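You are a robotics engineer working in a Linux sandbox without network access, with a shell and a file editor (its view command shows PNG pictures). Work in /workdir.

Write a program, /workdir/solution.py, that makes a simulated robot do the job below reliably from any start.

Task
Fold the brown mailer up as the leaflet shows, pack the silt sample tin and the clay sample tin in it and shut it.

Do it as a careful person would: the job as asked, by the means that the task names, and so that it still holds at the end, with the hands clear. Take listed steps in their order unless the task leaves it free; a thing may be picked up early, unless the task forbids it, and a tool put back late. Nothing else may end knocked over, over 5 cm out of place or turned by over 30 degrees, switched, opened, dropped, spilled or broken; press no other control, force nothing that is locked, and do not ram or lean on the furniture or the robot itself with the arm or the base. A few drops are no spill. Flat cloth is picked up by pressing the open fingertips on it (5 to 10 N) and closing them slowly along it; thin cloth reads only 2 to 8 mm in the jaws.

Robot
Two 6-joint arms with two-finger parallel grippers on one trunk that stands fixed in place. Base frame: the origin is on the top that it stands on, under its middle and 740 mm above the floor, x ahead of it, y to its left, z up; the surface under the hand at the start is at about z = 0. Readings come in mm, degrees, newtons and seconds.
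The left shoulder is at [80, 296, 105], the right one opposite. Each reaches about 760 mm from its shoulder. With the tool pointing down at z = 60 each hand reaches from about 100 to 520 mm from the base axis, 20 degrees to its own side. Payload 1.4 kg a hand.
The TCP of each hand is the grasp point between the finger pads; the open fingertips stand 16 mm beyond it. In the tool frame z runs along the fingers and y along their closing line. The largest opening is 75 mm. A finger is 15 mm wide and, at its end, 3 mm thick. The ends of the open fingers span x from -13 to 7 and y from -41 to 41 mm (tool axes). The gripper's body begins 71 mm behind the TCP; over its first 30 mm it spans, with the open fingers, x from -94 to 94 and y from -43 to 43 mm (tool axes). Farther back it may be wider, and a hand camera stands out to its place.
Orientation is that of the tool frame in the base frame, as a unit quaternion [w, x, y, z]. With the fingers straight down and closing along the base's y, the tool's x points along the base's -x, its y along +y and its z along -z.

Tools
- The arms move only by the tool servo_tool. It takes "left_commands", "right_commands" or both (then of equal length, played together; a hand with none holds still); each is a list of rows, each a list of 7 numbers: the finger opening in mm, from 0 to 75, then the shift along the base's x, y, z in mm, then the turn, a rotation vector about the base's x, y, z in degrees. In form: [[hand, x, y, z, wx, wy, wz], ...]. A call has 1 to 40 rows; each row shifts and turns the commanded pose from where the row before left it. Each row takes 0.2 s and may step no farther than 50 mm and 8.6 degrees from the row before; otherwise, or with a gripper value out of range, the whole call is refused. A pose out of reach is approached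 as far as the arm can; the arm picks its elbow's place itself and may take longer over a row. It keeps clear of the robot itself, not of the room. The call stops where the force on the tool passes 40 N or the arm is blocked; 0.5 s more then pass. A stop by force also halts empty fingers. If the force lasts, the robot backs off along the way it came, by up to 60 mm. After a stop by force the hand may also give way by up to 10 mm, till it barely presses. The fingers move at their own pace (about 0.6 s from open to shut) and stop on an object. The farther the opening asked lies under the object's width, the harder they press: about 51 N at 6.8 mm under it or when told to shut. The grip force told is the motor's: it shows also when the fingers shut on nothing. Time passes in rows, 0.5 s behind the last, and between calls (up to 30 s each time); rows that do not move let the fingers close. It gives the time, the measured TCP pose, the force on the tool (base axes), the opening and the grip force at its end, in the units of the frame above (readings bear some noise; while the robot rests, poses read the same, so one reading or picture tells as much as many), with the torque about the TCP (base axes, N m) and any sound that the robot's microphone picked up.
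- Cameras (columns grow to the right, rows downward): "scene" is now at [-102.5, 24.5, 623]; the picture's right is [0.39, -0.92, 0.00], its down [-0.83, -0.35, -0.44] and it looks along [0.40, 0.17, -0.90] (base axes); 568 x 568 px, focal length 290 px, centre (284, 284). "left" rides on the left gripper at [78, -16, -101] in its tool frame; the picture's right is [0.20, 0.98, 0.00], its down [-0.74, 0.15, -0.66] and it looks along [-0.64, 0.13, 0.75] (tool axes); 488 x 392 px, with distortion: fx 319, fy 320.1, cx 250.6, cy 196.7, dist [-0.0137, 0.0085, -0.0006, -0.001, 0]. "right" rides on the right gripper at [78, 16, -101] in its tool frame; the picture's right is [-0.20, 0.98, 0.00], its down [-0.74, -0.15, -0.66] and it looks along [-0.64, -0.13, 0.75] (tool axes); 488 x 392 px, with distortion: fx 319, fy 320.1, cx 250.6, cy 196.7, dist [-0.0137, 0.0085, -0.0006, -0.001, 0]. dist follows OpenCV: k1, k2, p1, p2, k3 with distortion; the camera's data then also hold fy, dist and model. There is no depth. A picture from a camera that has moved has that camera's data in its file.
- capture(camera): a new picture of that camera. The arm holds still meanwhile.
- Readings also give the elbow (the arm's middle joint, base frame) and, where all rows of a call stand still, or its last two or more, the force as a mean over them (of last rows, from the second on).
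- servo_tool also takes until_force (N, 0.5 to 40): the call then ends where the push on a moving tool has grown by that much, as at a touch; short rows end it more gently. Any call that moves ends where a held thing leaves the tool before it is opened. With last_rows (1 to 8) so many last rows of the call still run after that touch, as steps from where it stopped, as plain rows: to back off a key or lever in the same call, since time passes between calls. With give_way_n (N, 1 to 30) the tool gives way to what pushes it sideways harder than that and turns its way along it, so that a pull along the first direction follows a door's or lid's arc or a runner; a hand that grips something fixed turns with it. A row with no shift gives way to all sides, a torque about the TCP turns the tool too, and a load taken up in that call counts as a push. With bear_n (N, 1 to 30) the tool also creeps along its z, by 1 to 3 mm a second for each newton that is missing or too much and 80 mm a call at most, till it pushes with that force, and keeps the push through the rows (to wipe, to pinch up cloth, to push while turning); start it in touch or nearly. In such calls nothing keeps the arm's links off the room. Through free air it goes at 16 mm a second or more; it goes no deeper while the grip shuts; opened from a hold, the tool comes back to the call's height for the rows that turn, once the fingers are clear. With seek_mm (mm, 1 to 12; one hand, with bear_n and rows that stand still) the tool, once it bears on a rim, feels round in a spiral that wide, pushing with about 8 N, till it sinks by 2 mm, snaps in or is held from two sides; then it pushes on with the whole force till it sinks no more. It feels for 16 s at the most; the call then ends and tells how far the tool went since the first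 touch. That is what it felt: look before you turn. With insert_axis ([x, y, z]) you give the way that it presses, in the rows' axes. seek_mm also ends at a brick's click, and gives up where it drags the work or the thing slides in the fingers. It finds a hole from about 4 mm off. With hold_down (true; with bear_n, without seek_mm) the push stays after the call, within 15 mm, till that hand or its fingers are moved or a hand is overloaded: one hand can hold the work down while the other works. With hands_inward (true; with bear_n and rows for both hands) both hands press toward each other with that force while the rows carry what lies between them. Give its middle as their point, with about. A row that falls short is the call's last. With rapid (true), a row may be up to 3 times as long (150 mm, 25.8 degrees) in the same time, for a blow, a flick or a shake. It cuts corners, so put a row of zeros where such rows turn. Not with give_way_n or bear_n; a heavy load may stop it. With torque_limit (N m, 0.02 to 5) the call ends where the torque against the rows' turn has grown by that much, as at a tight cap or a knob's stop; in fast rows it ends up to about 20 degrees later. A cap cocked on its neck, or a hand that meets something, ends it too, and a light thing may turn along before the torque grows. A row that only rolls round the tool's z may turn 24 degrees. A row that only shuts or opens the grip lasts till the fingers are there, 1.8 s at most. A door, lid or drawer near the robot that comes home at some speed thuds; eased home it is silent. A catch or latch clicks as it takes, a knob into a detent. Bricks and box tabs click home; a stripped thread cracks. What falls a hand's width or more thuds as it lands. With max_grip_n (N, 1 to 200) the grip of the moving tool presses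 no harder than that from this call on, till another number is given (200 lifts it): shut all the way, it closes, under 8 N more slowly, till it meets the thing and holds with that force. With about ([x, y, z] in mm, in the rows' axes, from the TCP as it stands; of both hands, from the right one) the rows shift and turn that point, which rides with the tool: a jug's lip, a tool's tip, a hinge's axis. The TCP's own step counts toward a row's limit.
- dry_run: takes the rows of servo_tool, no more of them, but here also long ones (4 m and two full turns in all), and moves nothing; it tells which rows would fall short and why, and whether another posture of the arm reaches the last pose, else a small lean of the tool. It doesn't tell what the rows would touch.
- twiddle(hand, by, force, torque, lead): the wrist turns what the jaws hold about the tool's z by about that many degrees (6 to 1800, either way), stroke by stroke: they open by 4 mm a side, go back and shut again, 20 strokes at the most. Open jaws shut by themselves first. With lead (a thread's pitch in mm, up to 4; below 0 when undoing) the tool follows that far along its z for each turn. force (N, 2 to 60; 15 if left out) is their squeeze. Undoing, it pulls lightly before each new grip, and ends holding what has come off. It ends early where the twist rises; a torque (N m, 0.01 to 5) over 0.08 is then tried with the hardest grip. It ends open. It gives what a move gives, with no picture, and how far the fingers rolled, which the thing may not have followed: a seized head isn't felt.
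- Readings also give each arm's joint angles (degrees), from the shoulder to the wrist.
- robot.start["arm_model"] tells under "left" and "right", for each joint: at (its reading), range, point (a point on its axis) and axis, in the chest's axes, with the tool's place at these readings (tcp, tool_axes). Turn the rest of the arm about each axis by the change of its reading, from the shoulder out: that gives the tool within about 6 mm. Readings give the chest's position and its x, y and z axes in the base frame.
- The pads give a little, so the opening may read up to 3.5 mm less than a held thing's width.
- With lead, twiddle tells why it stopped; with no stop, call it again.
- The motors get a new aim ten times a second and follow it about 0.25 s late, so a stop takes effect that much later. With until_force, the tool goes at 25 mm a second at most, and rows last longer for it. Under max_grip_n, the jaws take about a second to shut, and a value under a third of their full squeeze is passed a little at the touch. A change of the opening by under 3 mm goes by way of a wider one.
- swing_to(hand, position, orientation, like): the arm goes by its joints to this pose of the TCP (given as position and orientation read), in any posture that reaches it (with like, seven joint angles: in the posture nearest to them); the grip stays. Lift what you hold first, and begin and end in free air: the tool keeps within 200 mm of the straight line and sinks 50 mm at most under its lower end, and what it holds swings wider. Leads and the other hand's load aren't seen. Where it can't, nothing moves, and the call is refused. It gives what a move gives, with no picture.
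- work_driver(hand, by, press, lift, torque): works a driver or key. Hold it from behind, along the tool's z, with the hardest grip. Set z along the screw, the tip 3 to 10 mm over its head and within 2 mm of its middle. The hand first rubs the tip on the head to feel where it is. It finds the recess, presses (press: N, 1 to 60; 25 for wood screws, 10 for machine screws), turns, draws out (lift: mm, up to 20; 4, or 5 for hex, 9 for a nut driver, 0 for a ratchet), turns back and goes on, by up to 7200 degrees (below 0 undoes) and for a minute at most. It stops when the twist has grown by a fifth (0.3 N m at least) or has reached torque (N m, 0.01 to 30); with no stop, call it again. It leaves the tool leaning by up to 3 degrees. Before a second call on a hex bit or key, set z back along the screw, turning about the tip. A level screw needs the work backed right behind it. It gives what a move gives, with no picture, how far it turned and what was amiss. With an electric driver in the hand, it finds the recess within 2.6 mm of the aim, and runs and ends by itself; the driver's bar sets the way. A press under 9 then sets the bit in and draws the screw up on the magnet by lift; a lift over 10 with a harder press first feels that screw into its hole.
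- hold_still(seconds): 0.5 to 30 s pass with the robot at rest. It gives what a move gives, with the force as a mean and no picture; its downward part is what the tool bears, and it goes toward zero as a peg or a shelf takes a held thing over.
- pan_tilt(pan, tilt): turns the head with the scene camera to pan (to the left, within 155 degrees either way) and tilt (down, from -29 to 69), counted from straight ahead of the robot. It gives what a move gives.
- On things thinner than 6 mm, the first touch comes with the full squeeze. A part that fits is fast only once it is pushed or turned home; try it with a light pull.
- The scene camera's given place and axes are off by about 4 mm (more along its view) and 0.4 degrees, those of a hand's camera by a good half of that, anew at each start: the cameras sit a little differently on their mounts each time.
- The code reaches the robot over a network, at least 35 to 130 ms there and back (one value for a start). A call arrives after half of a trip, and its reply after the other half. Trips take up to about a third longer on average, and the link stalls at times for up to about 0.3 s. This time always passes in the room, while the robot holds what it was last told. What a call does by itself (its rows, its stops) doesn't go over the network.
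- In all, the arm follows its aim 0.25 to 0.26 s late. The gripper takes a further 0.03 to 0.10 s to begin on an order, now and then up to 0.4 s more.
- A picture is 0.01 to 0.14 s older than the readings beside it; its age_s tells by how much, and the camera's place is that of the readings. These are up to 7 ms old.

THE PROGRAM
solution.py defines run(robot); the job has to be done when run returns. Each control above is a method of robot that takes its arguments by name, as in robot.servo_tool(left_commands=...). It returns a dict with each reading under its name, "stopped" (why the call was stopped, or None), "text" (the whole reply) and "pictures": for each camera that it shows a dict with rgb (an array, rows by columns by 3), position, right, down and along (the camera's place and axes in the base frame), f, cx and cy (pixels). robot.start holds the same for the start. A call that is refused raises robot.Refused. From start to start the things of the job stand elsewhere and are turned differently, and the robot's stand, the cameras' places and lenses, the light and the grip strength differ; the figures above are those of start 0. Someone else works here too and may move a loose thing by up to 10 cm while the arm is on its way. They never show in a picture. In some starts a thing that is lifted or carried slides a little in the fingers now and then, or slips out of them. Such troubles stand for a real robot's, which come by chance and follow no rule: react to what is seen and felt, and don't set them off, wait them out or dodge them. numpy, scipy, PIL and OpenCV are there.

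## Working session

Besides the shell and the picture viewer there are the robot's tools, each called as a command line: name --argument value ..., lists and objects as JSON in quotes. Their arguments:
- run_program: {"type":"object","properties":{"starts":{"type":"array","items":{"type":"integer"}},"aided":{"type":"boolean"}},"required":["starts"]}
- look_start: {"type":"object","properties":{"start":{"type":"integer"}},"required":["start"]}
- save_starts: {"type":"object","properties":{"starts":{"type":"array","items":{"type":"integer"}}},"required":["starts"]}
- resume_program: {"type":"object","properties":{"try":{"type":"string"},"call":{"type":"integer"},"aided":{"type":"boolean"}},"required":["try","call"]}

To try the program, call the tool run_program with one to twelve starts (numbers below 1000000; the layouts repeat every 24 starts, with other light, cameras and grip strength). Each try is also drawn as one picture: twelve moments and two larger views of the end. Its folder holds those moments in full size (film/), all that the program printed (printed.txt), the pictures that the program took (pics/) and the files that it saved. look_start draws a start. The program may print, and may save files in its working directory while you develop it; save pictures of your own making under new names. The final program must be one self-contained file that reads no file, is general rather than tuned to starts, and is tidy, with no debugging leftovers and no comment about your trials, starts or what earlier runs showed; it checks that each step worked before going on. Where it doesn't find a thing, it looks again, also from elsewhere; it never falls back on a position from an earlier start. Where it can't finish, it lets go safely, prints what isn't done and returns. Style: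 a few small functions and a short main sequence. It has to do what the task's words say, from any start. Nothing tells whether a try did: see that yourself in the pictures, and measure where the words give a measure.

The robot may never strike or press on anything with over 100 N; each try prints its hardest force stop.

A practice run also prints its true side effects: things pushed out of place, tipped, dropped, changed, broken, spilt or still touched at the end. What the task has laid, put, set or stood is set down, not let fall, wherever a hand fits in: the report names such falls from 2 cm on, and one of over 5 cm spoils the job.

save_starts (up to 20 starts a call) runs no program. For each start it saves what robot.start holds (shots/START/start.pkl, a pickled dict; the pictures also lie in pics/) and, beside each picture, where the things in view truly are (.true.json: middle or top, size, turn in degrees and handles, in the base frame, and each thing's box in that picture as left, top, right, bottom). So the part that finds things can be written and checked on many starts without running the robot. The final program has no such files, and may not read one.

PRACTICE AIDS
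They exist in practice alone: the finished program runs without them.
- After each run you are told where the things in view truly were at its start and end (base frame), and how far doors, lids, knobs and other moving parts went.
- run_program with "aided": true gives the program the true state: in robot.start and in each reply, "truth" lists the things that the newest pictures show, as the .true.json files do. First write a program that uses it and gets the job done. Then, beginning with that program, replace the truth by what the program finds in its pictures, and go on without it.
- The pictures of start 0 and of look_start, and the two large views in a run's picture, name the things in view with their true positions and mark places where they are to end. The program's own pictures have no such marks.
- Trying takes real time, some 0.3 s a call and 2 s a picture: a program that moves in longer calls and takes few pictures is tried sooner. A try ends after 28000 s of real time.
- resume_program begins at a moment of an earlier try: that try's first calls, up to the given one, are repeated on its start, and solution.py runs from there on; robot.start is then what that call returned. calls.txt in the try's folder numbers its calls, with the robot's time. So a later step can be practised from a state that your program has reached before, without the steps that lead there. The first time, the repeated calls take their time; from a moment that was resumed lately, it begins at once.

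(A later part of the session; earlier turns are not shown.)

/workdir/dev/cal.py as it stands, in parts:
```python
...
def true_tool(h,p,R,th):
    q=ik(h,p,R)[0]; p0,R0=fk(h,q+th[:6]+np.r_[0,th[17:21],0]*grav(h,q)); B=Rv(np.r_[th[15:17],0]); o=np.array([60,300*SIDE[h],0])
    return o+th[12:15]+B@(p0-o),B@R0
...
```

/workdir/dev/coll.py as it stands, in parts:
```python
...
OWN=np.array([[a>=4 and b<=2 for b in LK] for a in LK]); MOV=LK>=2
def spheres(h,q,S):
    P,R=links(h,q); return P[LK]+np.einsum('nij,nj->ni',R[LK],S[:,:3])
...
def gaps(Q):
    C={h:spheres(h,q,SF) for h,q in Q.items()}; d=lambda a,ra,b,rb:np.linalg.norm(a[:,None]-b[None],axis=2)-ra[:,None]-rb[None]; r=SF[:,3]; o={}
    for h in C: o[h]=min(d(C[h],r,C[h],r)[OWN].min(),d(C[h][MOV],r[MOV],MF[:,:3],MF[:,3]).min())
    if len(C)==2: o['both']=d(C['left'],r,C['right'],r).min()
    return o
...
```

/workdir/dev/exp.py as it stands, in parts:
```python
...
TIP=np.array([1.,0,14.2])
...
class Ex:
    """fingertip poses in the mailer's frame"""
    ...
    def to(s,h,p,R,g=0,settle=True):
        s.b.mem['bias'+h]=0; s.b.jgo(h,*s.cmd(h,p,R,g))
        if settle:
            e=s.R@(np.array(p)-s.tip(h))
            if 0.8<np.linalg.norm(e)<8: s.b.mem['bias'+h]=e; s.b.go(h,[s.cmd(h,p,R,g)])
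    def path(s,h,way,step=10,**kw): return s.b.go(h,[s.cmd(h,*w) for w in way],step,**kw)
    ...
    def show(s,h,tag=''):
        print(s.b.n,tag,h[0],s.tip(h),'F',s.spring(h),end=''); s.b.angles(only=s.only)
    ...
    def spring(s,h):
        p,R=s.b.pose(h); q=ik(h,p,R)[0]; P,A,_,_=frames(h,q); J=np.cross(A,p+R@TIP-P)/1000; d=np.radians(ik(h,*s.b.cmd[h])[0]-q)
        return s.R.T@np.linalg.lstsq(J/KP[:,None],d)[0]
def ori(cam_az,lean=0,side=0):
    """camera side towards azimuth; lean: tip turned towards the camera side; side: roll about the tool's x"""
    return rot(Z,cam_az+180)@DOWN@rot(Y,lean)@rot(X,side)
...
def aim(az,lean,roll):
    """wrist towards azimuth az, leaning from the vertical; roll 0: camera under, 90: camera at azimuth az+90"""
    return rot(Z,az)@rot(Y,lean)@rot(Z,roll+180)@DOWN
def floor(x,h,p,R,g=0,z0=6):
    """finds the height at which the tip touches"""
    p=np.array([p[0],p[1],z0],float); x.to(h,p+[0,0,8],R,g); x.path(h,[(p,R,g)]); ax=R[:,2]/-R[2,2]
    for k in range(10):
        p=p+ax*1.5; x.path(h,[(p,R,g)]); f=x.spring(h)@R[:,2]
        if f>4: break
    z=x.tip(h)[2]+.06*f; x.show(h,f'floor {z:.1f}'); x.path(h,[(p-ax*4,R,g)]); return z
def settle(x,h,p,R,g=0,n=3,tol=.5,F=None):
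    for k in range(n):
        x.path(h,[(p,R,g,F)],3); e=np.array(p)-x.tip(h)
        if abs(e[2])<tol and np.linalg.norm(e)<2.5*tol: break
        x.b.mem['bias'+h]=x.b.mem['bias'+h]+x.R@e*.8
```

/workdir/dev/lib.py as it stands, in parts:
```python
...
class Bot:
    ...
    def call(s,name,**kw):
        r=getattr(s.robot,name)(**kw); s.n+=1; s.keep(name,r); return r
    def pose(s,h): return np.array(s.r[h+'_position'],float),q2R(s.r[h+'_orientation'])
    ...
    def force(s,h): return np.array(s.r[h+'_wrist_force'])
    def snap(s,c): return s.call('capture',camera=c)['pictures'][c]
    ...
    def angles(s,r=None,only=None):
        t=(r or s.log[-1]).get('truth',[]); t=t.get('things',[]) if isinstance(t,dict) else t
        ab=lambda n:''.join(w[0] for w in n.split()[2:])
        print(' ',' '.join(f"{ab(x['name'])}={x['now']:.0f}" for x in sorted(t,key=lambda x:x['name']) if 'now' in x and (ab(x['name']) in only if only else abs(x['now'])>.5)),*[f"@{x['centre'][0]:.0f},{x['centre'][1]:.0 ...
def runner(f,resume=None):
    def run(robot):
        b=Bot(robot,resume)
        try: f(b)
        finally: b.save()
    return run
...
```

resume_program --try "014_start18" --call 18 --aided true

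```text
start 18: the program ran to its end; ended at 47 s after 11 calls; force stops 0; side effects: none; picture: runs/019_start18/film.png
truly, at the start (base frame, mm): brown mailer middle [149.0, 2.0, 2.0], turned -61.0 degrees; silt sample tin middle [273.0, 283.0, 12.0], turned -64.0 degrees; brown mailer inside top [152.0, 4.0, 3.0], turned -61.0 degrees; clay sample tin middle [274.0, -199.0, 12.0], turned -17.0 degrees; brown mailer tuck flap middle [357.0, 117.0, 2.0], turned to -0.0 degrees (shut 90.0, open 0.0); brown mailer left lid wing middle [244.0, 165.0, 2.0], turned to 0.0 degrees (shut 90.0, open 0.0); brown mailer right inner wall middle [234.0, -153.0, 2.0], turned to 0.0 degrees (shut 90.0, open 0.0); brown mailer lid middle [290.0, 80.0, 2.0], turned to -0.0 degrees (shut 90.0, open 0.0); brown mailer right wall top middle [220.0, -126.0, 2.0], turned to 0.0 degrees (shut 90.0, open 0.0); mailer leaflet middle [522.0, 22.0, 133.0], turned -93.0 degrees; brown mailer right back ear middle [271.0, -54.0, 2.0], turned to 0.0 degrees (shut 90.0, open 0.0); brown mailer right outer wall middle [205.0, -99.0, 2.0], turned to -0.0 degrees (shut 90.0, open 0.0); brown mailer left back ear middle [167.0, 136.0, 2.0], turned to 0.0 degrees (shut 90.0, open 0.0); brown mailer right lid wing middle [338.0, -5.0, 2.0], turned to 0.0 degrees (shut 90.0, open 0.0); brown mailer back wall middle [220.0, 42.0, 2.0], turned to -0.0 degrees (shut 90.0, open 0.0); brown mailer right front ear middle [131.0, -131.0, 2.0], turned to -0.0 degrees (shut 90.0, open 0.0)
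truly, at the end (base frame, mm): brown mailer middle [139.0, 73.0, 2.0], turned -75.0 degrees; silt sample tin middle [273.0, 283.0, 12.0], turned -64.0 degrees; brown mailer inside top [143.0, 75.0, 3.0], turned -75.0 degrees; clay sample tin middle [274.0, -199.0, 12.0], turned -17.0 degrees; brown mailer right inner wall middle [185.0, -98.0, 2.0], turned to -0.4 degrees (shut 90.0, open 0.0); brown mailer right wall top middle [177.0, -68.0, 2.0], turned to 0.7 degrees (shut 90.0, open 0.0); brown mailer right outer wall middle [169.0, -39.0, 2.0], turned to -0.0 degrees (shut 90.0, open 0.0); brown mailer right back ear middle [245.0, -11.0, 2.0], turned to 0.1 degrees (shut 90.0, open 0.0); brown mailer right front ear middle [90.0, -52.0, 2.0], turned to 0.1 degrees (shut 90.0, open 0.0); brown mailer right lid wing middle [321.0, 21.0, 2.0], turned to 0.2 degrees (shut 90.0, open 0.0); brown mailer back wall middle [218.0, 94.0, 2.0], turned to 0.0 degrees (shut 90.0, open 0.0); brown mailer front wall middle [61.0, 53.0, 2.0], turned to 0.3 degrees (shut 90.0, open 0.0); brown mailer lid middle [296.0, 115.0, 2.0], turned to 0.0 degrees (shut 90.0, open 0.0); brown mailer left outer wall middle [110.0, 186.0, 2.0], turned to -0.0 degrees (shut 90.0, open 0.0); brown mailer left back ear middle [189.0, 199.0, 2.0], turned to 0.1 degrees (shut 90.0, open 0.0); brown mailer left front ear middle [34.0, 158.0, 2.0], turned to 0.1 degrees (shut 90.0, open 0.0)
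truly, parts that move: brown mailer tuck flap turns from 90 (shut) to 0 (open) degrees: -0 at the start, -0 to 0.2 on the way, 0.2 at the end; brown mailer left lid wing turns from 90 (shut) to 0 (open) degrees: 0 at the start, 0 to 0.1 on the way, 0.1 at the end; brown mailer right inner wall turns from 90 (shut) to 0 (open) degrees: 0 at the start, -0.4 to 9.6 on the way, -0.4 at the end; brown mailer lid turns from 90 (shut) to 0 (open) degrees: -0 at the start, -0 to -0 on the way, 0 at the end; brown mailer right wall top turns from 90 (shut) to 0 (open) degrees: 0 at the start, 0 to 10.1 on the way, 0.7 at the end; brown mailer right back ear turns from 90 (shut) to 0 (open) degrees: 0 at the start, 0 to 0.1 on the way, 0.1 at the end; brown mailer right outer wall turns from 90 (shut) to 0 (open) degrees: -0 at the start, -0.1 to -0 on the way, -0 at the end; brown mailer left back ear turns from 90 (shut) to 0 (open) degrees: 0 at the start, 0 to 0.1 on the way, 0.1 at the end
21 shut gap 67.5 4.6 tilt -2.6 0.29 l [169.6   2.8  -0.5] F [ -0.3  -0.2 -12.6]  riw=0 row=-0 rwt=1 @140,71,2 -75 t0
22 (67, 2) gap 67.3 4.2 tilt 2.2 0.47 l [169.1   2.6   2.2] F [ -0.3  -0.3 -11.2]  riw=3 row=-0 rwt=4 @140,71,2 -75 t0
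23 (63.9, 8) gap 65.5 5.7 tilt 7.8 0.41 l [168.6   3.1   5.7] F [ -0.2  -0.6 -10.6]  riw=7 row=-0 rwt=7 @140,71,2 -75 t0
24 (63.9, 13) gap 65.3 3.8 tilt 12.6 0.4 l [167.5   3.3   8.4] F [ -0.3  -0.1 -10.4]  riw=10 row=-0 rwt=10 @140,71,2 -75 t0
25 (60.8, 20) gap 60.8 0.0 tilt 19.1 0.23 l [166.5   3.5  11.4] F [ 0.2 -0.6 -9.8]  riw=-0 row=-0 rwt=1 @140,73,2 -75 t0
  rwt=1 @139,73,2 -75 t0
  rwt=1 @139,73,2 -75 t0
```

```bash
cd /workdir; cat > solution.py <<'E'
import sys; sys.path.insert(0,'/workdir/dev')
from exp import *
def main(b):
    x=Ex(b); h='left'; R0=ori(-90); x.only=['riw','rwt','row']
    def P(a,g,t,dz=0,F=None,ask=None):
        T=rot(Y,-t); return np.array([a,0,3+3*max(0,np.sin(np.radians(t)))+dz])+T@X*g/2,T@R0,g if ask is None else ask,F
    def tell(t): x.show(h,f'{t} gap {b.r["left_finger_gap"]} {b.r["left_grip_force"]} tilt {np.degrees(np.arcsin(-true_tool(h,*b.pose(h),x.th[h])[1][2,1])):.1f} {b.r["left_ft_torque"][0]} {b.force(h)}')
    F=(0,0,-30)
    x.path(h,[P(138,70,-3,8)]);x.path(h,[P(138,70,-3,0,F)],3)
    x.path(h,[P(138,64,-3,0,F,60)],3); tell('shut')
    for g,t in ((60,2),(60,8),(60,13),(60,16),(60,19),(60,22),(60,25),(56.9,25),(56.9,30),(56.9,35),(53.8,35),(53.8,42),(53.8,48),(50.7,48),(50.7,55)):
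        x.path(h,[P(139,b.r['left_finger_gap'],t,0,np.multiply(F,1-t/150),g)],30); tell((g,t))
        if (t>6 and b.truth['right inner wall']['now']<2): break
    b.snap(h)
    p,R=b.pose(h); b.go(h,[(p+[0,0,5],R,75),(p+[0,0,50],R,75)]); b.angles()
    b.call('hold_still',seconds=5); b.angles(); b.snap(h)
run=runner(main,('014_start18',18))
E
python3 dev/mock.py 014_start18 18 2>&1 | tail -3
```

```text
 
mock time 7 calls 27
```

resume_program --try "014_start18" --call 18 --aided true

```text
start 18: the program ran to its end; ended at 59 s after 22 calls; force stops 0; side effects: none; picture: runs/020_start18/film.png
truly, at the start (base frame, mm): brown mailer middle [149.0, 2.0, 2.0], turned -61.0 degrees; silt sample tin middle [273.0, 283.0, 12.0], turned -64.0 degrees; brown mailer inside top [152.0, 4.0, 3.0], turned -61.0 degrees; clay sample tin middle [274.0, -199.0, 12.0], turned -17.0 degrees; brown mailer tuck flap middle [357.0, 117.0, 2.0], turned to -0.0 degrees (shut 90.0, open 0.0); brown mailer left lid wing middle [244.0, 165.0, 2.0], turned to 0.0 degrees (shut 90.0, open 0.0); brown mailer right inner wall middle [234.0, -153.0, 2.0], turned to 0.0 degrees (shut 90.0, open 0.0); brown mailer lid middle [290.0, 80.0, 2.0], turned to -0.0 degrees (shut 90.0, open 0.0); brown mailer right wall top middle [220.0, -126.0, 2.0], turned to 0.0 degrees (shut 90.0, open 0.0); mailer leaflet middle [522.0, 22.0, 133.0], turned -93.0 degrees; brown mailer right back ear middle [271.0, -54.0, 2.0], turned to 0.0 degrees (shut 90.0, open 0.0); brown mailer right outer wall middle [205.0, -99.0, 2.0], turned to -0.0 degrees (shut 90.0, open 0.0); brown mailer left back ear middle [167.0, 136.0, 2.0], turned to 0.0 degrees (shut 90.0, open 0.0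); brown mailer right lid wing middle [338.0, -5.0, 2.0], turned to 0.0 degrees (shut 90.0, open 0.0); brown mailer back wall middle [220.0, 42.0, 2.0], turned to -0.0 degrees (shut 90.0, open 0.0); brown mailer right front ear middle [131.0, -131.0, 2.0], turned to -0.0 degrees (shut 90.0, open 0.0)
truly, at the end (base frame, mm): brown mailer middle [140.0, 76.0, 2.0], turned -75.0 degrees; brown mailer inside top [143.0, 77.0, 3.0], turned -75.0 degrees; clay sample tin middle [274.0, -199.0, 12.0], turned -17.0 degrees; brown mailer right wall top middle [177.0, -66.0, 2.0], turned to 1.0 degrees (shut 90.0, open 0.0); brown mailer right inner wall middle [184.0, -95.0, 3.0], turned to 2.9 degrees (shut 90.0, open 0.0); brown mailer right outer wall middle [169.0, -36.0, 2.0], turned to -0.0 degrees (shut 90.0, open 0.0); brown mailer right front ear middle [90.0, -49.0, 2.0], turned to 0.1 degrees (shut 90.0, open 0.0); brown mailer back wall middle [219.0, 97.0, 2.0], turned to -0.0 degrees (shut 90.0, open 0.0); brown mailer right lid wing middle [321.0, 23.0, 2.0], turned to 0.1 degrees (shut 90.0, open 0.0); brown mailer front wall middle [61.0, 55.0, 2.0], turned to 0.2 degrees (shut 90.0, open 0.0); brown mailer left outer wall middle [110.0, 188.0, 2.0], turned to 0.0 degrees (shut 90.0, open 0.0); brown mailer left back ear middle [190.0, 201.0, 2.0], turned to 0.1 degrees (shut 90.0, open 0.0); brown mailer left front ear middle [35.0, 161.0, 2.0], turned to 0.1 degrees (shut 90.0, open 0.0); brown mailer tuck flap middle [369.0, 136.0, 2.0], turned to 0.2 degrees (shut 90.0, open 0.0); brown mailer left wall top middle [102.0, 218.0, 2.0], turned to 0.0 degrees (shut 90.0, open 0.0); brown mailer left inner wall middle [95.0, 247.0, 2.0], turned to -0.0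 degrees (shut 90.0, open 0.0)
truly, parts that move: brown mailer tuck flap turns from 90 (shut) to 0 (open) degrees: -0 at the start, -0 to 0.2 on the way, 0.2 at the end; brown mailer left lid wing turns from 90 (shut) to 0 (open) degrees: 0 at the start, 0 to 0.1 on the way, 0.1 at the end; brown mailer right inner wall turns from 90 (shut) to 0 (open) degrees: 0 at the start, 0 to 19.1 on the way, 2.9 at the end; brown mailer lid turns from 90 (shut) to 0 (open) degrees: -0 at the start, -0 to 0.1 on the way, 0 at the end; brown mailer right wall top turns from 90 (shut) to 0 (open) degrees: 0 at the start, 0 to 14.3 on the way, 1 at the end; brown mailer right back ear turns from 90 (shut) to 0 (open) degrees: 0 at the start, 0 to 0.2 on the way, 0.2 at the end; brown mailer right outer wall turns from 90 (shut) to 0 (open) degrees: -0 at the start, -0.2 to -0 on the way, -0 at the end; brown mailer left back ear turns from 90 (shut) to 0 (open) degrees: 0 at the start, 0 to 0.1 on the way, 0.1 at the end
21 shut gap 62.9 13.4 tilt -2.7 0.6 [ 1.1 -2.  25.1] l [172.1   2.5  -3.4] F [ -0.2   1.  -24.1]  riw=0 row=-0 rwt=2 @140,69,2 -75 t0
22 (60, 2) gap 62.8 12.9 tilt 1.9 0.67 [ 1.5 -1.2 25.8] l [171.1   3.8  -1.2] F [ -0.6   0.9 -22.8]  riw=4 row=-0 rwt=4 @140,69,2 -75 t0
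23 (60, 8) gap 62.5 11.6 tilt 7.3 0.59 [ 1.  -2.1 22.8] l [169.3   3.6   1.9] F [ -0.9   0.7 -20.6]  riw=7 row=-0 rwt=7 @140,69,2 -75 t0
24 (60, 13) gap 62.1 10.1 tilt 11.9 0.54 [ 0.7 -2.  22.9] l [167.    3.9   4.4] F [ -1.3   0.5 -19.4]  riw=10 row=-0 rwt=9 @140,69,2 -75 t0
25 (60, 16) gap 62.0 8.4 tilt 14.8 0.52 [ 0.4 -1.2 22.6] l [165.9   4.4   5.8] F [ -1.7   0.4 -18.5]  riw=12 row=-0 rwt=11 @140,69,2 -75 t0
26 (60, 19) gap 61.8 7.8 tilt 17.7 0.5 [ 1.6 -0.8 21.4] l [164.8   4.3   6.8] F [ -2.5   0.4 -16.8]  riw=14 row=-0 rwt=13 @140,69,2 -75 t0
27 (60, 22) gap 61.5 6.0 tilt 20.9 0.4 [ 0.  -2.8 20. ] l [163.9   4.5   8.6] F [ -2.9   0.3 -16.8]  riw=16 row=-0 rwt=14 @140,69,2 -75 t0
28 (60, 25) gap 61.2 5.1 tilt 23.6 0.39 [ 1.2 -2.5 18.4] l [163.5   3.5  10.3] F [ -3.2   0.3 -15.5]  riw=19 row=-0 rwt=14 @140,69,2 -75 t0
29 (56.9, 25) gap 56.3 0.0 tilt 23.8 0.24 [ 0.  -0.8 18.2] l [164.3   5.2  10.2] F [ -3.2   0.3 -16. ]  riw=3 row=-0 rwt=1 @140,73,2 -75 t0
30 (56.9, 30) gap 56.2 0.1 tilt 29.1 0.2 [ 0.7 -3.1 15.3] l [161.9   4.9  12. ] F [ -5.    0.3 -13.8]  riw=3 row=-0 rwt=1 @140,73,2 -75 t0
31 (56.9, 35) gap 56.2 0.1 tilt 33.9 0.18 [ 0.8 -3.8 14.8] l [160.2   5.2  13.1] F [ -7.   1. -11.]  riw=3 row=-0 rwt=1 @140,73,2 -75 t0
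32 (53.8, 35) gap 52.9 0.1 tilt 34.0 0.07 [ 0.1 -2.3 15. ] l [159.9   4.8  13. ] F [ -7.5   1.  -10.5]  riw=3 row=-0 rwt=1 @140,73,2 -75 t0
33 (53.8, 42) gap 52.8 0.1 tilt 41.2 0.0 [-0.4 -4.5 13.3] l [157.2   5.3  15.4] F [-10.    0.8  -8.8]  riw=3 row=-0 rwt=1 @140,73,2 -75 t0
34 (53.8, 48) gap 52.8 0.1 tilt 46.9 -0.06 [ 2.  -5.8 10.8] l [154.2   5.   17.1] F [ -9.2   0.5 -10. ]  riw=3 row=-0 rwt=1 @140,73,2 -75 t0
35 (50.7, 48) gap 49.8 0.0 tilt 46.7 -0.09 [ 1.1 -3.6 10.4] l [153.    4.7  16.2] F [-9.6  0.3 -9.3]  riw=3 row=-0 rwt=1 @140,74,2 -75 t0
36 (50.7, 55) gap 49.7 0.1 tilt 53.6 -0.05 [-0.1 -4.8 11.3] l [150.3   4.5  17.7] F [-9.1  0.1 -9.9]  riw=3 row=-0 rwt=1 @140,74,2 -75 t0
  riw=3 rwt=1 @140,76,2 -75 t0
  riw=3 rwt=1 @140,76,2 -75 t0
```

```bash
cd /workdir; cat > solution.py <<'E'
import sys; sys.path.insert(0,'/workdir/dev')
from exp import *
def main(b):
    x=Ex(b); x.only=['riw','rwt','row']
    h='right'; R=aim(0,12,-90); x.to(h,[212,0,40],R)
    h='left'; R=aim(175,25,0); x.to(h,[20,10,30],R); x.to(h,[20,10,8],R); x.path(h,[([20,10,3],R),([20,10,3],R,0,R[:,2]*12)],4); x.show(h)
    h='right'; R=aim(0,12,-90); z=floor(x,h,[212,0],R); settle(x,h,[208,0,z+1],R); x.show(h)
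    for t,r,l in ((0,114,12),(5,114,12),(12,113,12),(20,112,15),(30,110,20),(40,107,25),(50,103,30),(60,98,35),(70,92,40),(80,85,45),(90,78,50)):
        d=rot(Y,-t)@X; x.path(h,[(np.array([88,0,z+1])+r*d,aim(0,l,-90),0,-5*d)],4); x.show(h,t); print('   left',x.spring('left'))
        if t in (30,60,90): b.snap('left')
    b.snap('scene'); p,R=b.pose(h); b.go(h,[(p+x.R@[30,0,20],R),(p+x.R@[140,0,30],R)]); b.angles(); b.call('hold_still',seconds=5); b.angles(); b.snap('left')
run=runner(main,('012_start18',14))
E
python3 dev/mock.py 012_start18 14 2>&1 | tail -5
```

```text
 
mock time 36 calls 50
```

resume_program --try "012_start18" --call 14 --aided true

```text
start 18: the program ran to its end; ended at 64 s after 35 calls; force stops 0; side effects: mailer is still touched; picture: runs/021_start18/film.png
truly, at the start (base frame, mm): brown mailer middle [149.0, 2.0, 2.0], turned -61.0 degrees; silt sample tin middle [273.0, 283.0, 12.0], turned -64.0 degrees; brown mailer inside top [152.0, 4.0, 3.0], turned -61.0 degrees; clay sample tin middle [274.0, -199.0, 12.0], turned -17.0 degrees; brown mailer tuck flap middle [357.0, 117.0, 2.0], turned to -0.0 degrees (shut 90.0, open 0.0); brown mailer left lid wing middle [244.0, 165.0, 2.0], turned to 0.0 degrees (shut 90.0, open 0.0); brown mailer right inner wall middle [234.0, -153.0, 2.0], turned to 0.0 degrees (shut 90.0, open 0.0); brown mailer lid middle [290.0, 80.0, 2.0], turned to -0.0 degrees (shut 90.0, open 0.0); brown mailer right wall top middle [220.0, -126.0, 2.0], turned to 0.0 degrees (shut 90.0, open 0.0); mailer leaflet middle [522.0, 22.0, 133.0], turned -93.0 degrees; brown mailer right back ear middle [271.0, -54.0, 2.0], turned to 0.0 degrees (shut 90.0, open 0.0); brown mailer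 right outer wall middle [205.0, -99.0, 2.0], turned to -0.0 degrees (shut 90.0, open 0.0); brown mailer left back ear middle [167.0, 136.0, 2.0], turned to 0.0 degrees (shut 90.0, open 0.0); brown mailer right lid wing middle [338.0, -5.0, 2.0], turned to 0.0 degrees (shut 90.0, open 0.0); brown mailer back wall middle [220.0, 42.0, 2.0], turned to -0.0 degrees (shut 90.0, open 0.0); brown mailer right front ear middle [131.0, -131.0, 2.0], turned to -0.0 degrees (shut 90.0, open 0.0)
truly, at the end (base frame, mm): brown mailer middle [140.0, 70.0, 2.0], turned -75.0 degrees; silt sample tin middle [273.0, 283.0, 12.0], turned -64.0 degrees; brown mailer inside top [144.0, 71.0, 3.0], turned -75.0 degrees; clay sample tin middle [274.0, -199.0, 12.0], turned -17.0 degrees; brown mailer back wall middle [219.0, 91.0, 2.0], turned to 0.0 degrees (shut 90.0, open 0.0); brown mailer front wall middle [62.0, 50.0, 2.0], turned to 0.2 degrees (shut 90.0, open 0.0); brown mailer right outer wall middle [170.0, -42.0, 2.0], turned to 0.8 degrees (shut 90.0, open 0.0); brown mailer right back ear middle [245.0, -14.0, 2.0], turned to 0.1 degrees (shut 90.0, open 0.0); brown mailer right inner wall middle [185.0, -101.0, 4.0], turned to 1.2 degrees (shut 90.0, open 0.0); brown mailer right front ear middle [90.0, -55.0, 2.0], turned to 0.1 degrees (shut 90.0, open 0.0); brown mailer left outer wall middle [111.0, 182.0, 2.0], turned to 0.0 degrees (shut 90.0, open 0.0); brown mailer right wall top middle [178.0, -72.0, 2.0], turned to 1.3 degrees (shut 90.0, open 0.0); brown mailer left back ear middle [190.0, 195.0, 2.0], turned to 0.1 degrees (shut 90.0, open 0.0); brown mailer left front ear middle [35.0, 155.0, 2.0], turned to 0.0 degrees (shut 90.0, open 0.0); brown mailer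 lid middle [296.0, 111.0, 2.0], turned to -0.0 degrees (shut 90.0, open 0.0); brown mailer left wall top middle [103.0, 212.0, 2.0], turned to 0.0 degrees (shut 90.0, open 0.0)
truly, parts that move: brown mailer tuck flap turns from 90 (shut) to 0 (open) degrees: -0 at the start, -0 to 0.2 on the way, 0.2 at the end; brown mailer left lid wing turns from 90 (shut) to 0 (open) degrees: 0 at the start, 0 to 0.1 on the way, 0.1 at the end; brown mailer right inner wall turns from 90 (shut) to 0 (open) degrees: 0 at the start, 0 to 1.3 on the way, 1.2 at the end; brown mailer lid turns from 90 (shut) to 0 (open) degrees: -0 at the start, -0 to -0 on the way, -0 at the end; brown mailer right wall top turns from 90 (shut) to 0 (open) degrees: 0 at the start, 0 to 1.3 on the way, 1.3 at the end; brown mailer right back ear turns from 90 (shut) to 0 (open) degrees: 0 at the start, 0 to 0.1 on the way, 0.1 at the end; brown mailer right outer wall turns from 90 (shut) to 0 (open) degrees: -0 at the start, -0 to 0.8 on the way, 0.8 at the end; brown mailer left back ear turns from 90 (shut) to 0 (open) degrees: 0 at the start, 0 to 0.1 on the way, 0.1 at the end
21  l [20.6  8.5  3.1] F [  7.2   0.2 -18.9]  riw=0 row=0 rwt=1 @140,71,2 -75 t0
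28 floor 2.7 r [211.    0.9   2.3] F [-1.6 -0.7 -7. ]  riw=0 row=0 rwt=1 @140,71,2 -75 t0
31  r [207.9   0.9   3.4] F [0.1 0.3 1.4]  riw=0 row=0 rwt=1 @140,71,2 -75 t0
32 0 r [201.7   0.6   4.1] F [-5.3 -0.1 -0.6]  riw=0 row=0 rwt=0 @140,71,2 -75 t0
   left [  6.9   0.3 -18.2]
33 5 r [192.9   2.6  14.8] F [-0.7  0.7  3.2]  riw=1 row=1 rwt=1 @140,71,2 -75 t0
   left [  6.9   0.3 -18.1]
34 12 r [187.9   4.8  28.5] F [0.2 0.2 3.1]  riw=1 row=1 rwt=1 @140,71,2 -75 t0
   left [  6.9   0.3 -18.1]
35 20 r [183.2   4.6  42.8] F [1.8 0.5 6.3]  riw=1 row=1 rwt=1 @140,71,2 -75 t0
   left [  6.9   0.3 -18.1]
36 30 r [175.5   4.1  59.5] F [1.6 0.5 5.1]  riw=1 row=1 rwt=1 @140,71,2 -75 t0
   left [  6.9   0.3 -18. ]
38 40 r [165.4   3.9  72.5] F [0.9 0.3 3.6]  riw=1 row=1 rwt=1 @140,71,2 -75 t0
   left [  6.8   0.3 -18. ]
39 50 r [153.    3.3  81.4] F [-0.1  0.1  0.8]  riw=1 row=1 rwt=1 @140,71,2 -75 t0
   left [  6.8   0.3 -17.8]
40 60 r [138.4   1.8  85.9] F [-1.1  0.1 -0.1]  riw=1 row=1 rwt=1 @140,71,2 -75 t0
   left [  6.8   0.3 -17.8]
42 70 r [122.8   1.6  85.8] F [-1.5 -0.1 -0.8]  riw=1 row=1 rwt=1 @140,71,2 -75 t0
   left [  6.6   0.3 -17.2]
43 80 r [108.5   1.2  81. ] F [-3.8 -0.4 -2.4]  riw=1 row=1 rwt=1 @140,70,2 -75 t0
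   left [  6.6   0.3 -17.2]
44 90 r [94.3  0.6 73. ] F [-1.5 -0.1 -0.1]  riw=1 row=1 rwt=1 @140,70,2 -75 t0
   left [  6.6   0.3 -17.2]
  riw=1 row=1 rwt=1 @140,70,2 -75 t0
  riw=1 row=1 rwt=1 @140,70,2 -75 t0
```

```bash
cd /workdir; cat > solution.py <<'E'
import sys; sys.path.insert(0,'/workdir/dev')
from exp import *
def main(b):
    x=Ex(b); x.only=['riw','rwt','row']
    h='right'; R=aim(0,5,-90); z=floor(x,h,[208,0],R); x.path(h,[([208,0,z-1],R)]); x.show(h)
    x.path(h,[([204,0,z-.5],R,0,[-6,0,0])],4); x.show(h)
    for t,r,l in ((2,116,5),(5,116,5),(12,115,8),(20,114,15),(30,112,20),(40,109,25),(50,105,30),(60,100,35),(70,94,40),(80,87,45),(90,80,50)):
        d=rot(Y,-t)@X; x.path(h,[(np.array([88,0,z])+r*d,aim(0,l,-90),0,-6*d)],4); x.show(h,t)
        if t>4 and b.truth['right outer wall']['now']<1.5: return
        if t in (30,60,90): b.snap('left')
    b.snap('scene'); p,R=b.pose(h); b.go(h,[(p+x.R@[30,0,20],R),(p+x.R@[140,0,30],R)]); b.angles(); b.call('hold_still',seconds=5); b.angles(); b.snap('left')
run=runner(main,('021_start18',21))
E
python3 dev/mock.py 021_start18 21 2>&1 | tail -5
```

```text
 
mock time 15 calls 38
```

resume_program --try "021_start18" --call 21 --aided true

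```text
start 18: the program ran to its end; ended at 65 s after 29 calls; force stops 0; side effects: mailer is still touched; picture: runs/022_start18/film.png
truly, at the start (base frame, mm): brown mailer middle [149.0, 2.0, 2.0], turned -61.0 degrees; silt sample tin middle [273.0, 283.0, 12.0], turned -64.0 degrees; brown mailer inside top [152.0, 4.0, 3.0], turned -61.0 degrees; clay sample tin middle [274.0, -199.0, 12.0], turned -17.0 degrees; brown mailer tuck flap middle [357.0, 117.0, 2.0], turned to -0.0 degrees (shut 90.0, open 0.0); brown mailer left lid wing middle [244.0, 165.0, 2.0], turned to 0.0 degrees (shut 90.0, open 0.0); brown mailer right inner wall middle [234.0, -153.0, 2.0], turned to 0.0 degrees (shut 90.0, open 0.0); brown mailer lid middle [290.0, 80.0, 2.0], turned to -0.0 degrees (shut 90.0, open 0.0); brown mailer right wall top middle [220.0, -126.0, 2.0], turned to 0.0 degrees (shut 90.0, open 0.0); mailer leaflet middle [522.0, 22.0, 133.0], turned -93.0 degrees; brown mailer right back ear middle [271.0, -54.0, 2.0], turned to 0.0 degrees (shut 90.0, open 0.0); brown mailer right outer wall middle [205.0, -99.0, 2.0], turned to -0.0 degrees (shut 90.0, open 0.0); brown mailer left back ear middle [167.0, 136.0, 2.0], turned to 0.0 degrees (shut 90.0, open 0.0); brown mailer right lid wing middle [338.0, -5.0, 2.0], turned to 0.0 degrees (shut 90.0, open 0.0); brown mailer back wall middle [220.0, 42.0, 2.0], turned to -0.0 degrees (shut 90.0, open 0.0); brown mailer right front ear middle [131.0, -131.0, 2.0], turned to -0.0 degrees (shut 90.0, open 0.0)
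truly, at the end (base frame, mm): brown mailer middle [140.0, 70.0, 2.0], turned -75.0 degrees; silt sample tin middle [273.0, 283.0, 12.0], turned -64.0 degrees; brown mailer inside top [144.0, 71.0, 3.0], turned -75.0 degrees; clay sample tin middle [274.0, -199.0, 12.0], turned -17.0 degrees; brown mailer back wall middle [219.0, 91.0, 2.0], turned to 0.0 degrees (shut 90.0, open 0.0); brown mailer front wall middle [62.0, 50.0, 2.0], turned to 0.2 degrees (shut 90.0, open 0.0); brown mailer right outer wall middle [168.0, -36.0, 18.0], turned to 37.2 degrees (shut 90.0, open 0.0); brown mailer right inner wall middle [179.0, -76.0, 62.0], turned to 1.4 degrees (shut 90.0, open 0.0); brown mailer right back ear middle [245.0, -14.0, 2.0], turned to 0.1 degrees (shut 90.0, open 0.0); brown mailer right wall top middle [174.0, -59.0, 38.0], turned to 16.4 degrees (shut 90.0, open 0.0); brown mailer right front ear middle [90.0, -55.0, 2.0], turned to 0.1 degrees (shut 90.0, open 0.0); brown mailer left outer wall middle [111.0, 183.0, 2.0], turned to 0.0 degrees (shut 90.0, open 0.0); brown mailer left back ear middle [190.0, 196.0, 2.0], turned to 0.1 degrees (shut 90.0, open 0.0); brown mailer left front ear middle [35.0, 155.0, 2.0], turned to 0.0 degrees (shut 90.0, open 0.0); brown mailer lid middle [296.0, 111.0, 2.0], turned to -0.0 degrees (shut 90.0, open 0.0); brown mailer left wall top middle [103.0, 212.0, 2.0], turned to 0.0 degrees (shut 90.0, open 0.0)
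truly, parts that move: brown mailer tuck flap turns from 90 (shut) to 0 (open) degrees: -0 at the start, -0 to 0.2 on the way, 0.2 at the end; brown mailer left lid wing turns from 90 (shut) to 0 (open) degrees: 0 at the start, 0 to 0.1 on the way, 0.1 at the end; brown mailer right inner wall turns from 90 (shut) to 0 (open) degrees: 0 at the start, 0 to 14.2 on the way, 1.4 at the end; brown mailer lid turns from 90 (shut) to 0 (open) degrees: -0 at the start, -0 to -0 on the way, -0 at the end; brown mailer right wall top turns from 90 (shut) to 0 (open) degrees: 0 at the start, 0 to 36.4 on the way, 16.4 at the end; brown mailer right back ear turns from 90 (shut) to 0 (open) degrees: 0 at the start, 0 to 0.1 on the way, 0.1 at the end; brown mailer right outer wall turns from 90 (shut) to 0 (open) degrees: -0 at the start, -0 to 80.9 on the way, 37.2 at the end; brown mailer left back ear turns from 90 (shut) to 0 (open) degrees: 0 at the start, 0 to 0.1 on the way, 0.1 at the end
29 floor 2.3 r [207.2   0.    1.9] F [-0.4 -0.6 -7.2]  riw=0 row=0 rwt=1 @140,71,2 -75 t0
31  r [207.3   0.3   2.3] F [0.6 0.4 1.5]  riw=0 row=0 rwt=1 @140,71,2 -75 t0
32  r [201.8   1.4   2.6] F [-5.   0.7  2. ]  riw=0 row=0 rwt=1 @140,71,2 -75 t0
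33 2 r [201.9   1.8   6.2] F [-4.8  1.   4.5]  riw=1 row=1 rwt=1 @140,71,2 -75 t0
34 5 r [201.2   1.6  12.6] F [-4.8  0.9  3.4]  riw=2 row=3 rwt=3 @140,71,2 -75 t0
35 12 r [199.6   1.5  25.1] F [-4.2  1.1  8.6]  riw=5 row=6 rwt=6 @140,71,2 -75 t0
36 20 r [194.4   1.3  40.6] F [-3.1  1.4  6.7]  riw=10 row=10 rwt=11 @140,71,2 -75 t0
37 30 r [186.1   1.5  56.3] F [-2.3  1.6  6.4]  riw=14 row=15 rwt=15 @140,71,2 -75 t0
39 40 r [171.7   1.3  70. ] F [0.6 1.8 8.1]  riw=14 row=18 rwt=29 @140,71,2 -75 t0
40 50 r [157.5   2.   79.8] F [0.  1.3 4.4]  riw=12 row=26 rwt=35 @140,71,2 -75 t0
41 60 r [141.4   3.   84.6] F [0.9 0.6 4.6]  riw=11 row=36 rwt=36 @140,71,2 -75 t0
43 70 r [126.3   2.6  83.6] F [1.5 0.3 4.6]  riw=8 row=52 rwt=30 @140,71,2 -75 t0
44 80 r [109.6   2.1  79.6] F [1.8 0.8 3.7]  riw=6 row=66 rwt=27 @140,71,2 -75 t0
45 90 r [94.3  2.2 73.6] F [0.9 0.4 0.9]  riw=4 row=81 rwt=24 @140,71,2 -75 t0
  riw=1 row=37 rwt=16 @140,71,2 -75 t0
  riw=1 row=37 rwt=16 @140,70,2 -75 t0
```

```bash
cd /workdir; cat > solution.py <<'E'
import sys; sys.path.insert(0,'/workdir/dev')
from exp import *
def main(b):
    x=Ex(b); x.only=['fw','lfe','rfe']
    h='right'; R=aim(45,30,0); x.to(h,[50,40,40],R); x.to(h,[50,30,8],R); x.path(h,[([50,30,3],R),([50,30,3],R,0,R[:,2]*12)],4); x.show(h)
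    h='left'; R=aim(-90,5,-90); U=-45; x.to(h,[U,-114,50],R); z=floor(x,h,[U,-114],R); x.path(h,[([U,-114,z-1],R)]); x.show(h)
    x.path(h,[([U,-110,z-.5],R,0,[0,6,0])],4); x.show(h); b.snap('left')
    for t in (5,15,30,45,60,75,90,105,120,135,150,165,175):
        d=rot(X,-t)@-Y; f=6 if t<110 else 3 if t<130 else 0
        x.path(h,[(np.array([U,-54,z+t/60])+(55 if t<130 else 52)*d,R,0,-f*d)],5); x.show(h,t)
        if t>10 and b.truth['front wall']['now']<3: return
        if t in (90,165): b.snap('left')
    p,_=b.pose(h); b.go(h,[(p+x.R@[0,0,70],),(p+x.R@[0,-100,70],)]); b.angles(); b.call('hold_still',seconds=5); b.angles(); b.call('hold_still',seconds=30); b.angles(); b.snap('left')
run=runner(main,('012_start18',14))
E
python3 dev/mock.py 012_start18 14 2>&1 | tail -5
```

```text
  MOCK call 32 {'left': (-16.1, 0)}
  MOCK call 33 {'left': (-14.2, 0)}
  MOCK call 35 {'left': (-5.7, 0)}
  MOCK call 36 {'left': (-4.6, 0)} 
mock time 22 calls 36
```

```bash
cd /workdir; for U in -60 -75; do sed -i "s/U=-[0-9]*/U=$U/" solution.py; python3 dev/mock.py 012_start18 14 2>&1 | tail -5; done
```

```text
  MOCK call 32 {'left': (-17.9, 0)}
  MOCK call 33 {'left': (-15.6, 0)}
  MOCK call 35 {'left': (-6.1, 0)}
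  MOCK call 36 {'left': (-4.8, 0)} 
mock time 22 calls 36
  MOCK call 32 {'left': (-16.2, 0)}
  MOCK call 33 {'left': (-15.5, 0)}
  MOCK call 35 {'left': (-10.3, 0)}
  MOCK call 36 {'left': (-4.7, 0)} 
mock time 22 calls 36
```

```bash
cd /workdir; python3 - <<'E'
import sys; sys.path.insert(0,'dev')
from exp import *
from coll import *
# clearance map for a vertical tool, tip on the table, as function of distance from own base and camera azimuth (0 = away from base)
h='left'
print('r \\ cam az',*[f'{a:5d}' for a in range(60,301,20)])
for r in range(140,340,20):
    o=[]
    for a in range(60,301,20):
        p=np.array([60+r,300,14.]); q,m=ik(h,p,ori(a)); o.append(gaps({h:q})[h] if m>0 else np.nan)
    print(f'{r:9d} ',*[f'{v:5.0f}' for v in o])
print(np.c_[LK,SF].round().astype(int).tolist(),MF.round().astype(int).tolist())
E
```

```text
r \ cam az    60    80   100   120   140   160   180   200   220   240   260   280   300
      140     16    25    30    28    -1   -22   -20     2    31    40    29    23    22
      160     31    45    50    43    15    -4    -3    18    46    59    49    43    42
      180     48    65    70    59    32    14    16    35    62    79    69    62    60
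      200     66    85    90    76    50    34    35    52    80    99    89    82    77
      220     84   105   110    94    68    53    54    71    97   118   108   102    94
      240    102   125   130   112    86    71    73    90   116   138   128   122   112
      260    121   143   149   128   102    88    89   106   133   153   148   142   131
      280    140   152   153   144   119   104   106   122   149   153   153   152   145
      300    153   153   153   152   135   121   122   139   152   152   153   153   153
      320    153   153   152   152   152   138   138   152   152   152   152   153   153
[[0, -5, 0, 21, 39], [0, -7, -65, 27, 51], [0, 8, 74, -15, 27], [0, 1, 1, 54, 42], [1, -8, 0, -6, 59], [2, -3, 3, 43, 49], [2, 1, -5, 97, 37], [2, 0, 0, 150, 36], [2, 0, 0, 200, 36], [2, 0, 0, 264, 50], [3, -50, 0, 10, 42], [3, -60, 0, 60, 33], [3, -60, 0, 110, 33], [3, -53, -2, 154, 35], [3, -60, 0, 205, 33], [4, 1, 1, 3, 50], [4, -21, 4, 38, 38], [4, -64, 4, 69, 40], [4, -40, 2, 71, 29], [5, -1, -1, -11, 31], [5, -5, -4, 18, 28], [6, -51, 2, -119, 10], [6, -99, 24, -68, 3], [6, -88, -26, -72, 12], [6, -15, 33, -77, 12], [6, -12, -37, -78, 6], [6, -49, 1, -42, -1], [6, -11, -21, -49, 9], [6, -6, 5, -10, 0], [6, 1, -1, 15, 6], [6, 84, -17, -108, 14], [6, 39, -9, -105, 4], [6, 19, -12, -120, 3]] [[-9, -3, 28, 56], [-14, 0, 70, 27], [-14, 2, 84, 41], [-25, 2, 137, 29], [-40, -4, 189, 28], [-53, -6, 226, 20], [-60, -5, 265, 21], [-69, 1, 307, 20], [-76, 1, 351, 21], [-82, 2, 390, 23], [-86, 0, 430, 27], [-94, 0, 470, 27], [-102, 0, 510, 27], [-110, 0, 550, 27], [-118, 0, 590, 27]]
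```

```bash
cd /workdir; sed -i "s/R=aim(-90,5,-90); U=-75/R=rot(Y,-18)@aim(-90,5,-90); U=-30/" solution.py; python3 dev/mock.py 012_start18 14 2>&1 | tail -5
```

```text
  MOCK call 32 {'left': (-15.4, 0)}
  MOCK call 33 {'left': (-13.8, 0)}
  MOCK call 35 {'left': (-5.6, 0)}
  MOCK call 36 {'left': (-2.5, 0)} 
mock time 22 calls 36
```

```bash
cd /workdir; sed -i "s/if t>10 and b.truth/if t>10 and 'Mock' not in str(b.robot) and b.truth/" solution.py; cat >> dev/coll.py <<'E'
def worst(h,q):
    C=spheres(h,q,SF); r=SF[:,3]; d=np.linalg.norm(C[:,None]-C[None],axis=2)-r[:,None]-r[None]; d[~OWN]=999; i,j=np.unravel_index(d.argmin(),d.shape)
    e=np.linalg.norm(C[:,None]-MF[None,:,:3],axis=2)-r[:,None]-MF[None,:,3]; e[~MOV]=999; k,l=np.unravel_index(e.argmin(),e.shape)
    return ('own',round(d[i,j]),int(i),int(j),'mast',round(e[k,l]),int(k),int(l))
E
python3 - <<'E'
import sys; sys.path.insert(0,'dev')
from exp import *
from coll import *
M=rot(Z,-75); o=np.array([140,71,0])
for U in (-20,-30,-50,-70):
  for l in (0,-18,-30):
    R=M@rot(Y,l)@aim(-90,5,-90); p=o+M@[U,-114,0]-R@TIP; q,m=ik('left',p,R); print(U,l,p,q,round(m),worst('left',q))
E
```

```text
-20 0 [23.8 59.5 14.1] [ 97.7  10.  120.   51.9  94.6  22.8] 36 ('own', 92, 30, 1, 'mast', -12, 25, 2)
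-20 -18 [22.6 63.8 13.8] [103.1  -5.8 135.7  36.4 102.8  27.4] 39 ('own', 61, 30, 1, 'mast', -27, 17, 4)
-20 -30 [21.9 66.5 12.8] [108.2 -15.3 145.9  26.3 110.2  30.3] 29 ('own', 45, 30, 1, 'mast', -13, 23, 2)
-30 0 [21.2 69.2 14.1] [ 98.5   8.1 122.2  51.7  94.6  23.6] 36 ('own', 88, 30, 1, 'mast', -15, 23, 2)
-30 -18 [20.  73.5 13.8] [104.3  -7.8 137.3  37.  103.1  28.5] 38 ('own', 57, 30, 1, 'mast', -26, 17, 4)
-30 -30 [19.3 76.1 12.8] [109.8 -17.4 147.2  27.6 110.8  31.9] 28 ('own', 42, 30, 1, 'mast', -9, 23, 2)
-50 0 [16.  88.5 14.1] [100.2   4.4 126.4  51.3  94.5  25.3] 37 ('own', 80, 30, 1, 'mast', -30, 23, 2)
-50 -18 [14.9 92.8 13.8] [106.9 -11.7 140.5  38.4 103.7  31.2] 35 ('own', 53, 30, 1, 'mast', -18, 23, 2)
-50 -30 [14.1 95.5 12.8] [113.4 -21.5 149.5  30.7 112.2  35.5] 25 ('own', 41, 30, 1, 'mast', 4, 23, 2)
-70 0 [ 10.8 107.8  14.1] [102.2   0.6 130.4  51.3  94.4  27.3] 37 ('own', 70, 30, 4, 'mast', -33, 23, 2)
-70 -18 [  9.7 112.1  13.8] [110.1 -15.7 143.3  40.3 104.4  34.3] 32 ('own', 52, 30, 1, 'mast', -4, 23, 2)
-70 -30 [  9.  114.8  12.8] [117.7 -25.4 151.5  34.4 113.7  39.9] 24 ('own', 43, 30, 1, 'mast', 20, 23, 2)
```

```bash
cd /workdir; tail -8 runs/022_start18/calls.txt; cat > solution.py <<'E'
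import sys; sys.path.insert(0,'/workdir/dev')
from exp import *
def main(b):
    x=Ex(b); x.only=['riw','rwt','row']
    h='left'; R=aim(175,30,0); x.path(h,[([18,10,10],R),([-60,5,10],R),([-60,5,3],R),([-60,5,3],R,0,R[:,2]*14)],8); x.show(h)
    h='right'
    def P(t,r=45):
        T=rot(Y,-t); return np.array([88,0,3.5])+T@[r,0,-4],aim(0,np.interp(t,[60,130,170],[60,55,40]),-90)
    x.to(h,[190,0,30],aim(0,60,-90),settle=False); x.path(h,[P(30,50)],10); x.show(h)
    for top,wait in ((90,0),(90,0),(90,25),(120,0),(150,0),(172,0),(172,25)):
        x.path(h,[P(t) for t in np.linspace(40,top,12)],10); x.show(h,'bent')
        if wait: b.call('hold_still',seconds=wait); x.show(h,'held')
        if top==172: b.snap('left')
        x.path(h,[P(t) for t in np.linspace(top,35,12)],10); b.angles()
        if wait: b.call('hold_still',seconds=wait); b.angles()
    b.snap('left')
run=runner(main,('022_start18',47))
E
python3 dev/mock.py 022_start18 47 2>&1 | tail -8
```

```text
43 54.1 s servo_tool
44 55.5 s servo_tool
45 57.1 s servo_tool
46 57.1 s capture
47 57.2 s capture
48 59.2 s servo_tool
49 64.8 s hold_still
50 64.9 s capture
  MOCK call 60 {'left': (-16.9, 0)}
  MOCK call 61 {'left': (-16.9, 0)}
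  MOCK call 62 {'left': (-16.9, 0)}
  MOCK call 63 {'left': (-16.9, 0)}
  MOCK call 65 {'left': (-16.9, 0)}
  MOCK call 66 {'left': (-16.9, 0)}
  MOCK call 69 {'left': (-16.9, 0)} 
mock time 50 calls 71
```

```bash
cd /workdir; sed -i "s/022_start18',47/022_start18',49/; s/R=aim(175,30,0); x.path(h,\[(\[18,10,10\],R)/R=aim(165,25,70); x.path(h,[([18,10,10],aim(175,25,0))/" solution.py; python3 dev/mock.py 022_start18 49 2>&1 | tail -8;  sed -i "s/aim(165,25,70)/aim(165,25,-70)/" solution.py; python3 dev/mock.py 022_start18 49 2>&1 | tail -8
```

```text
 
mock time 50 calls 73
 
mock time 50 calls 73
```

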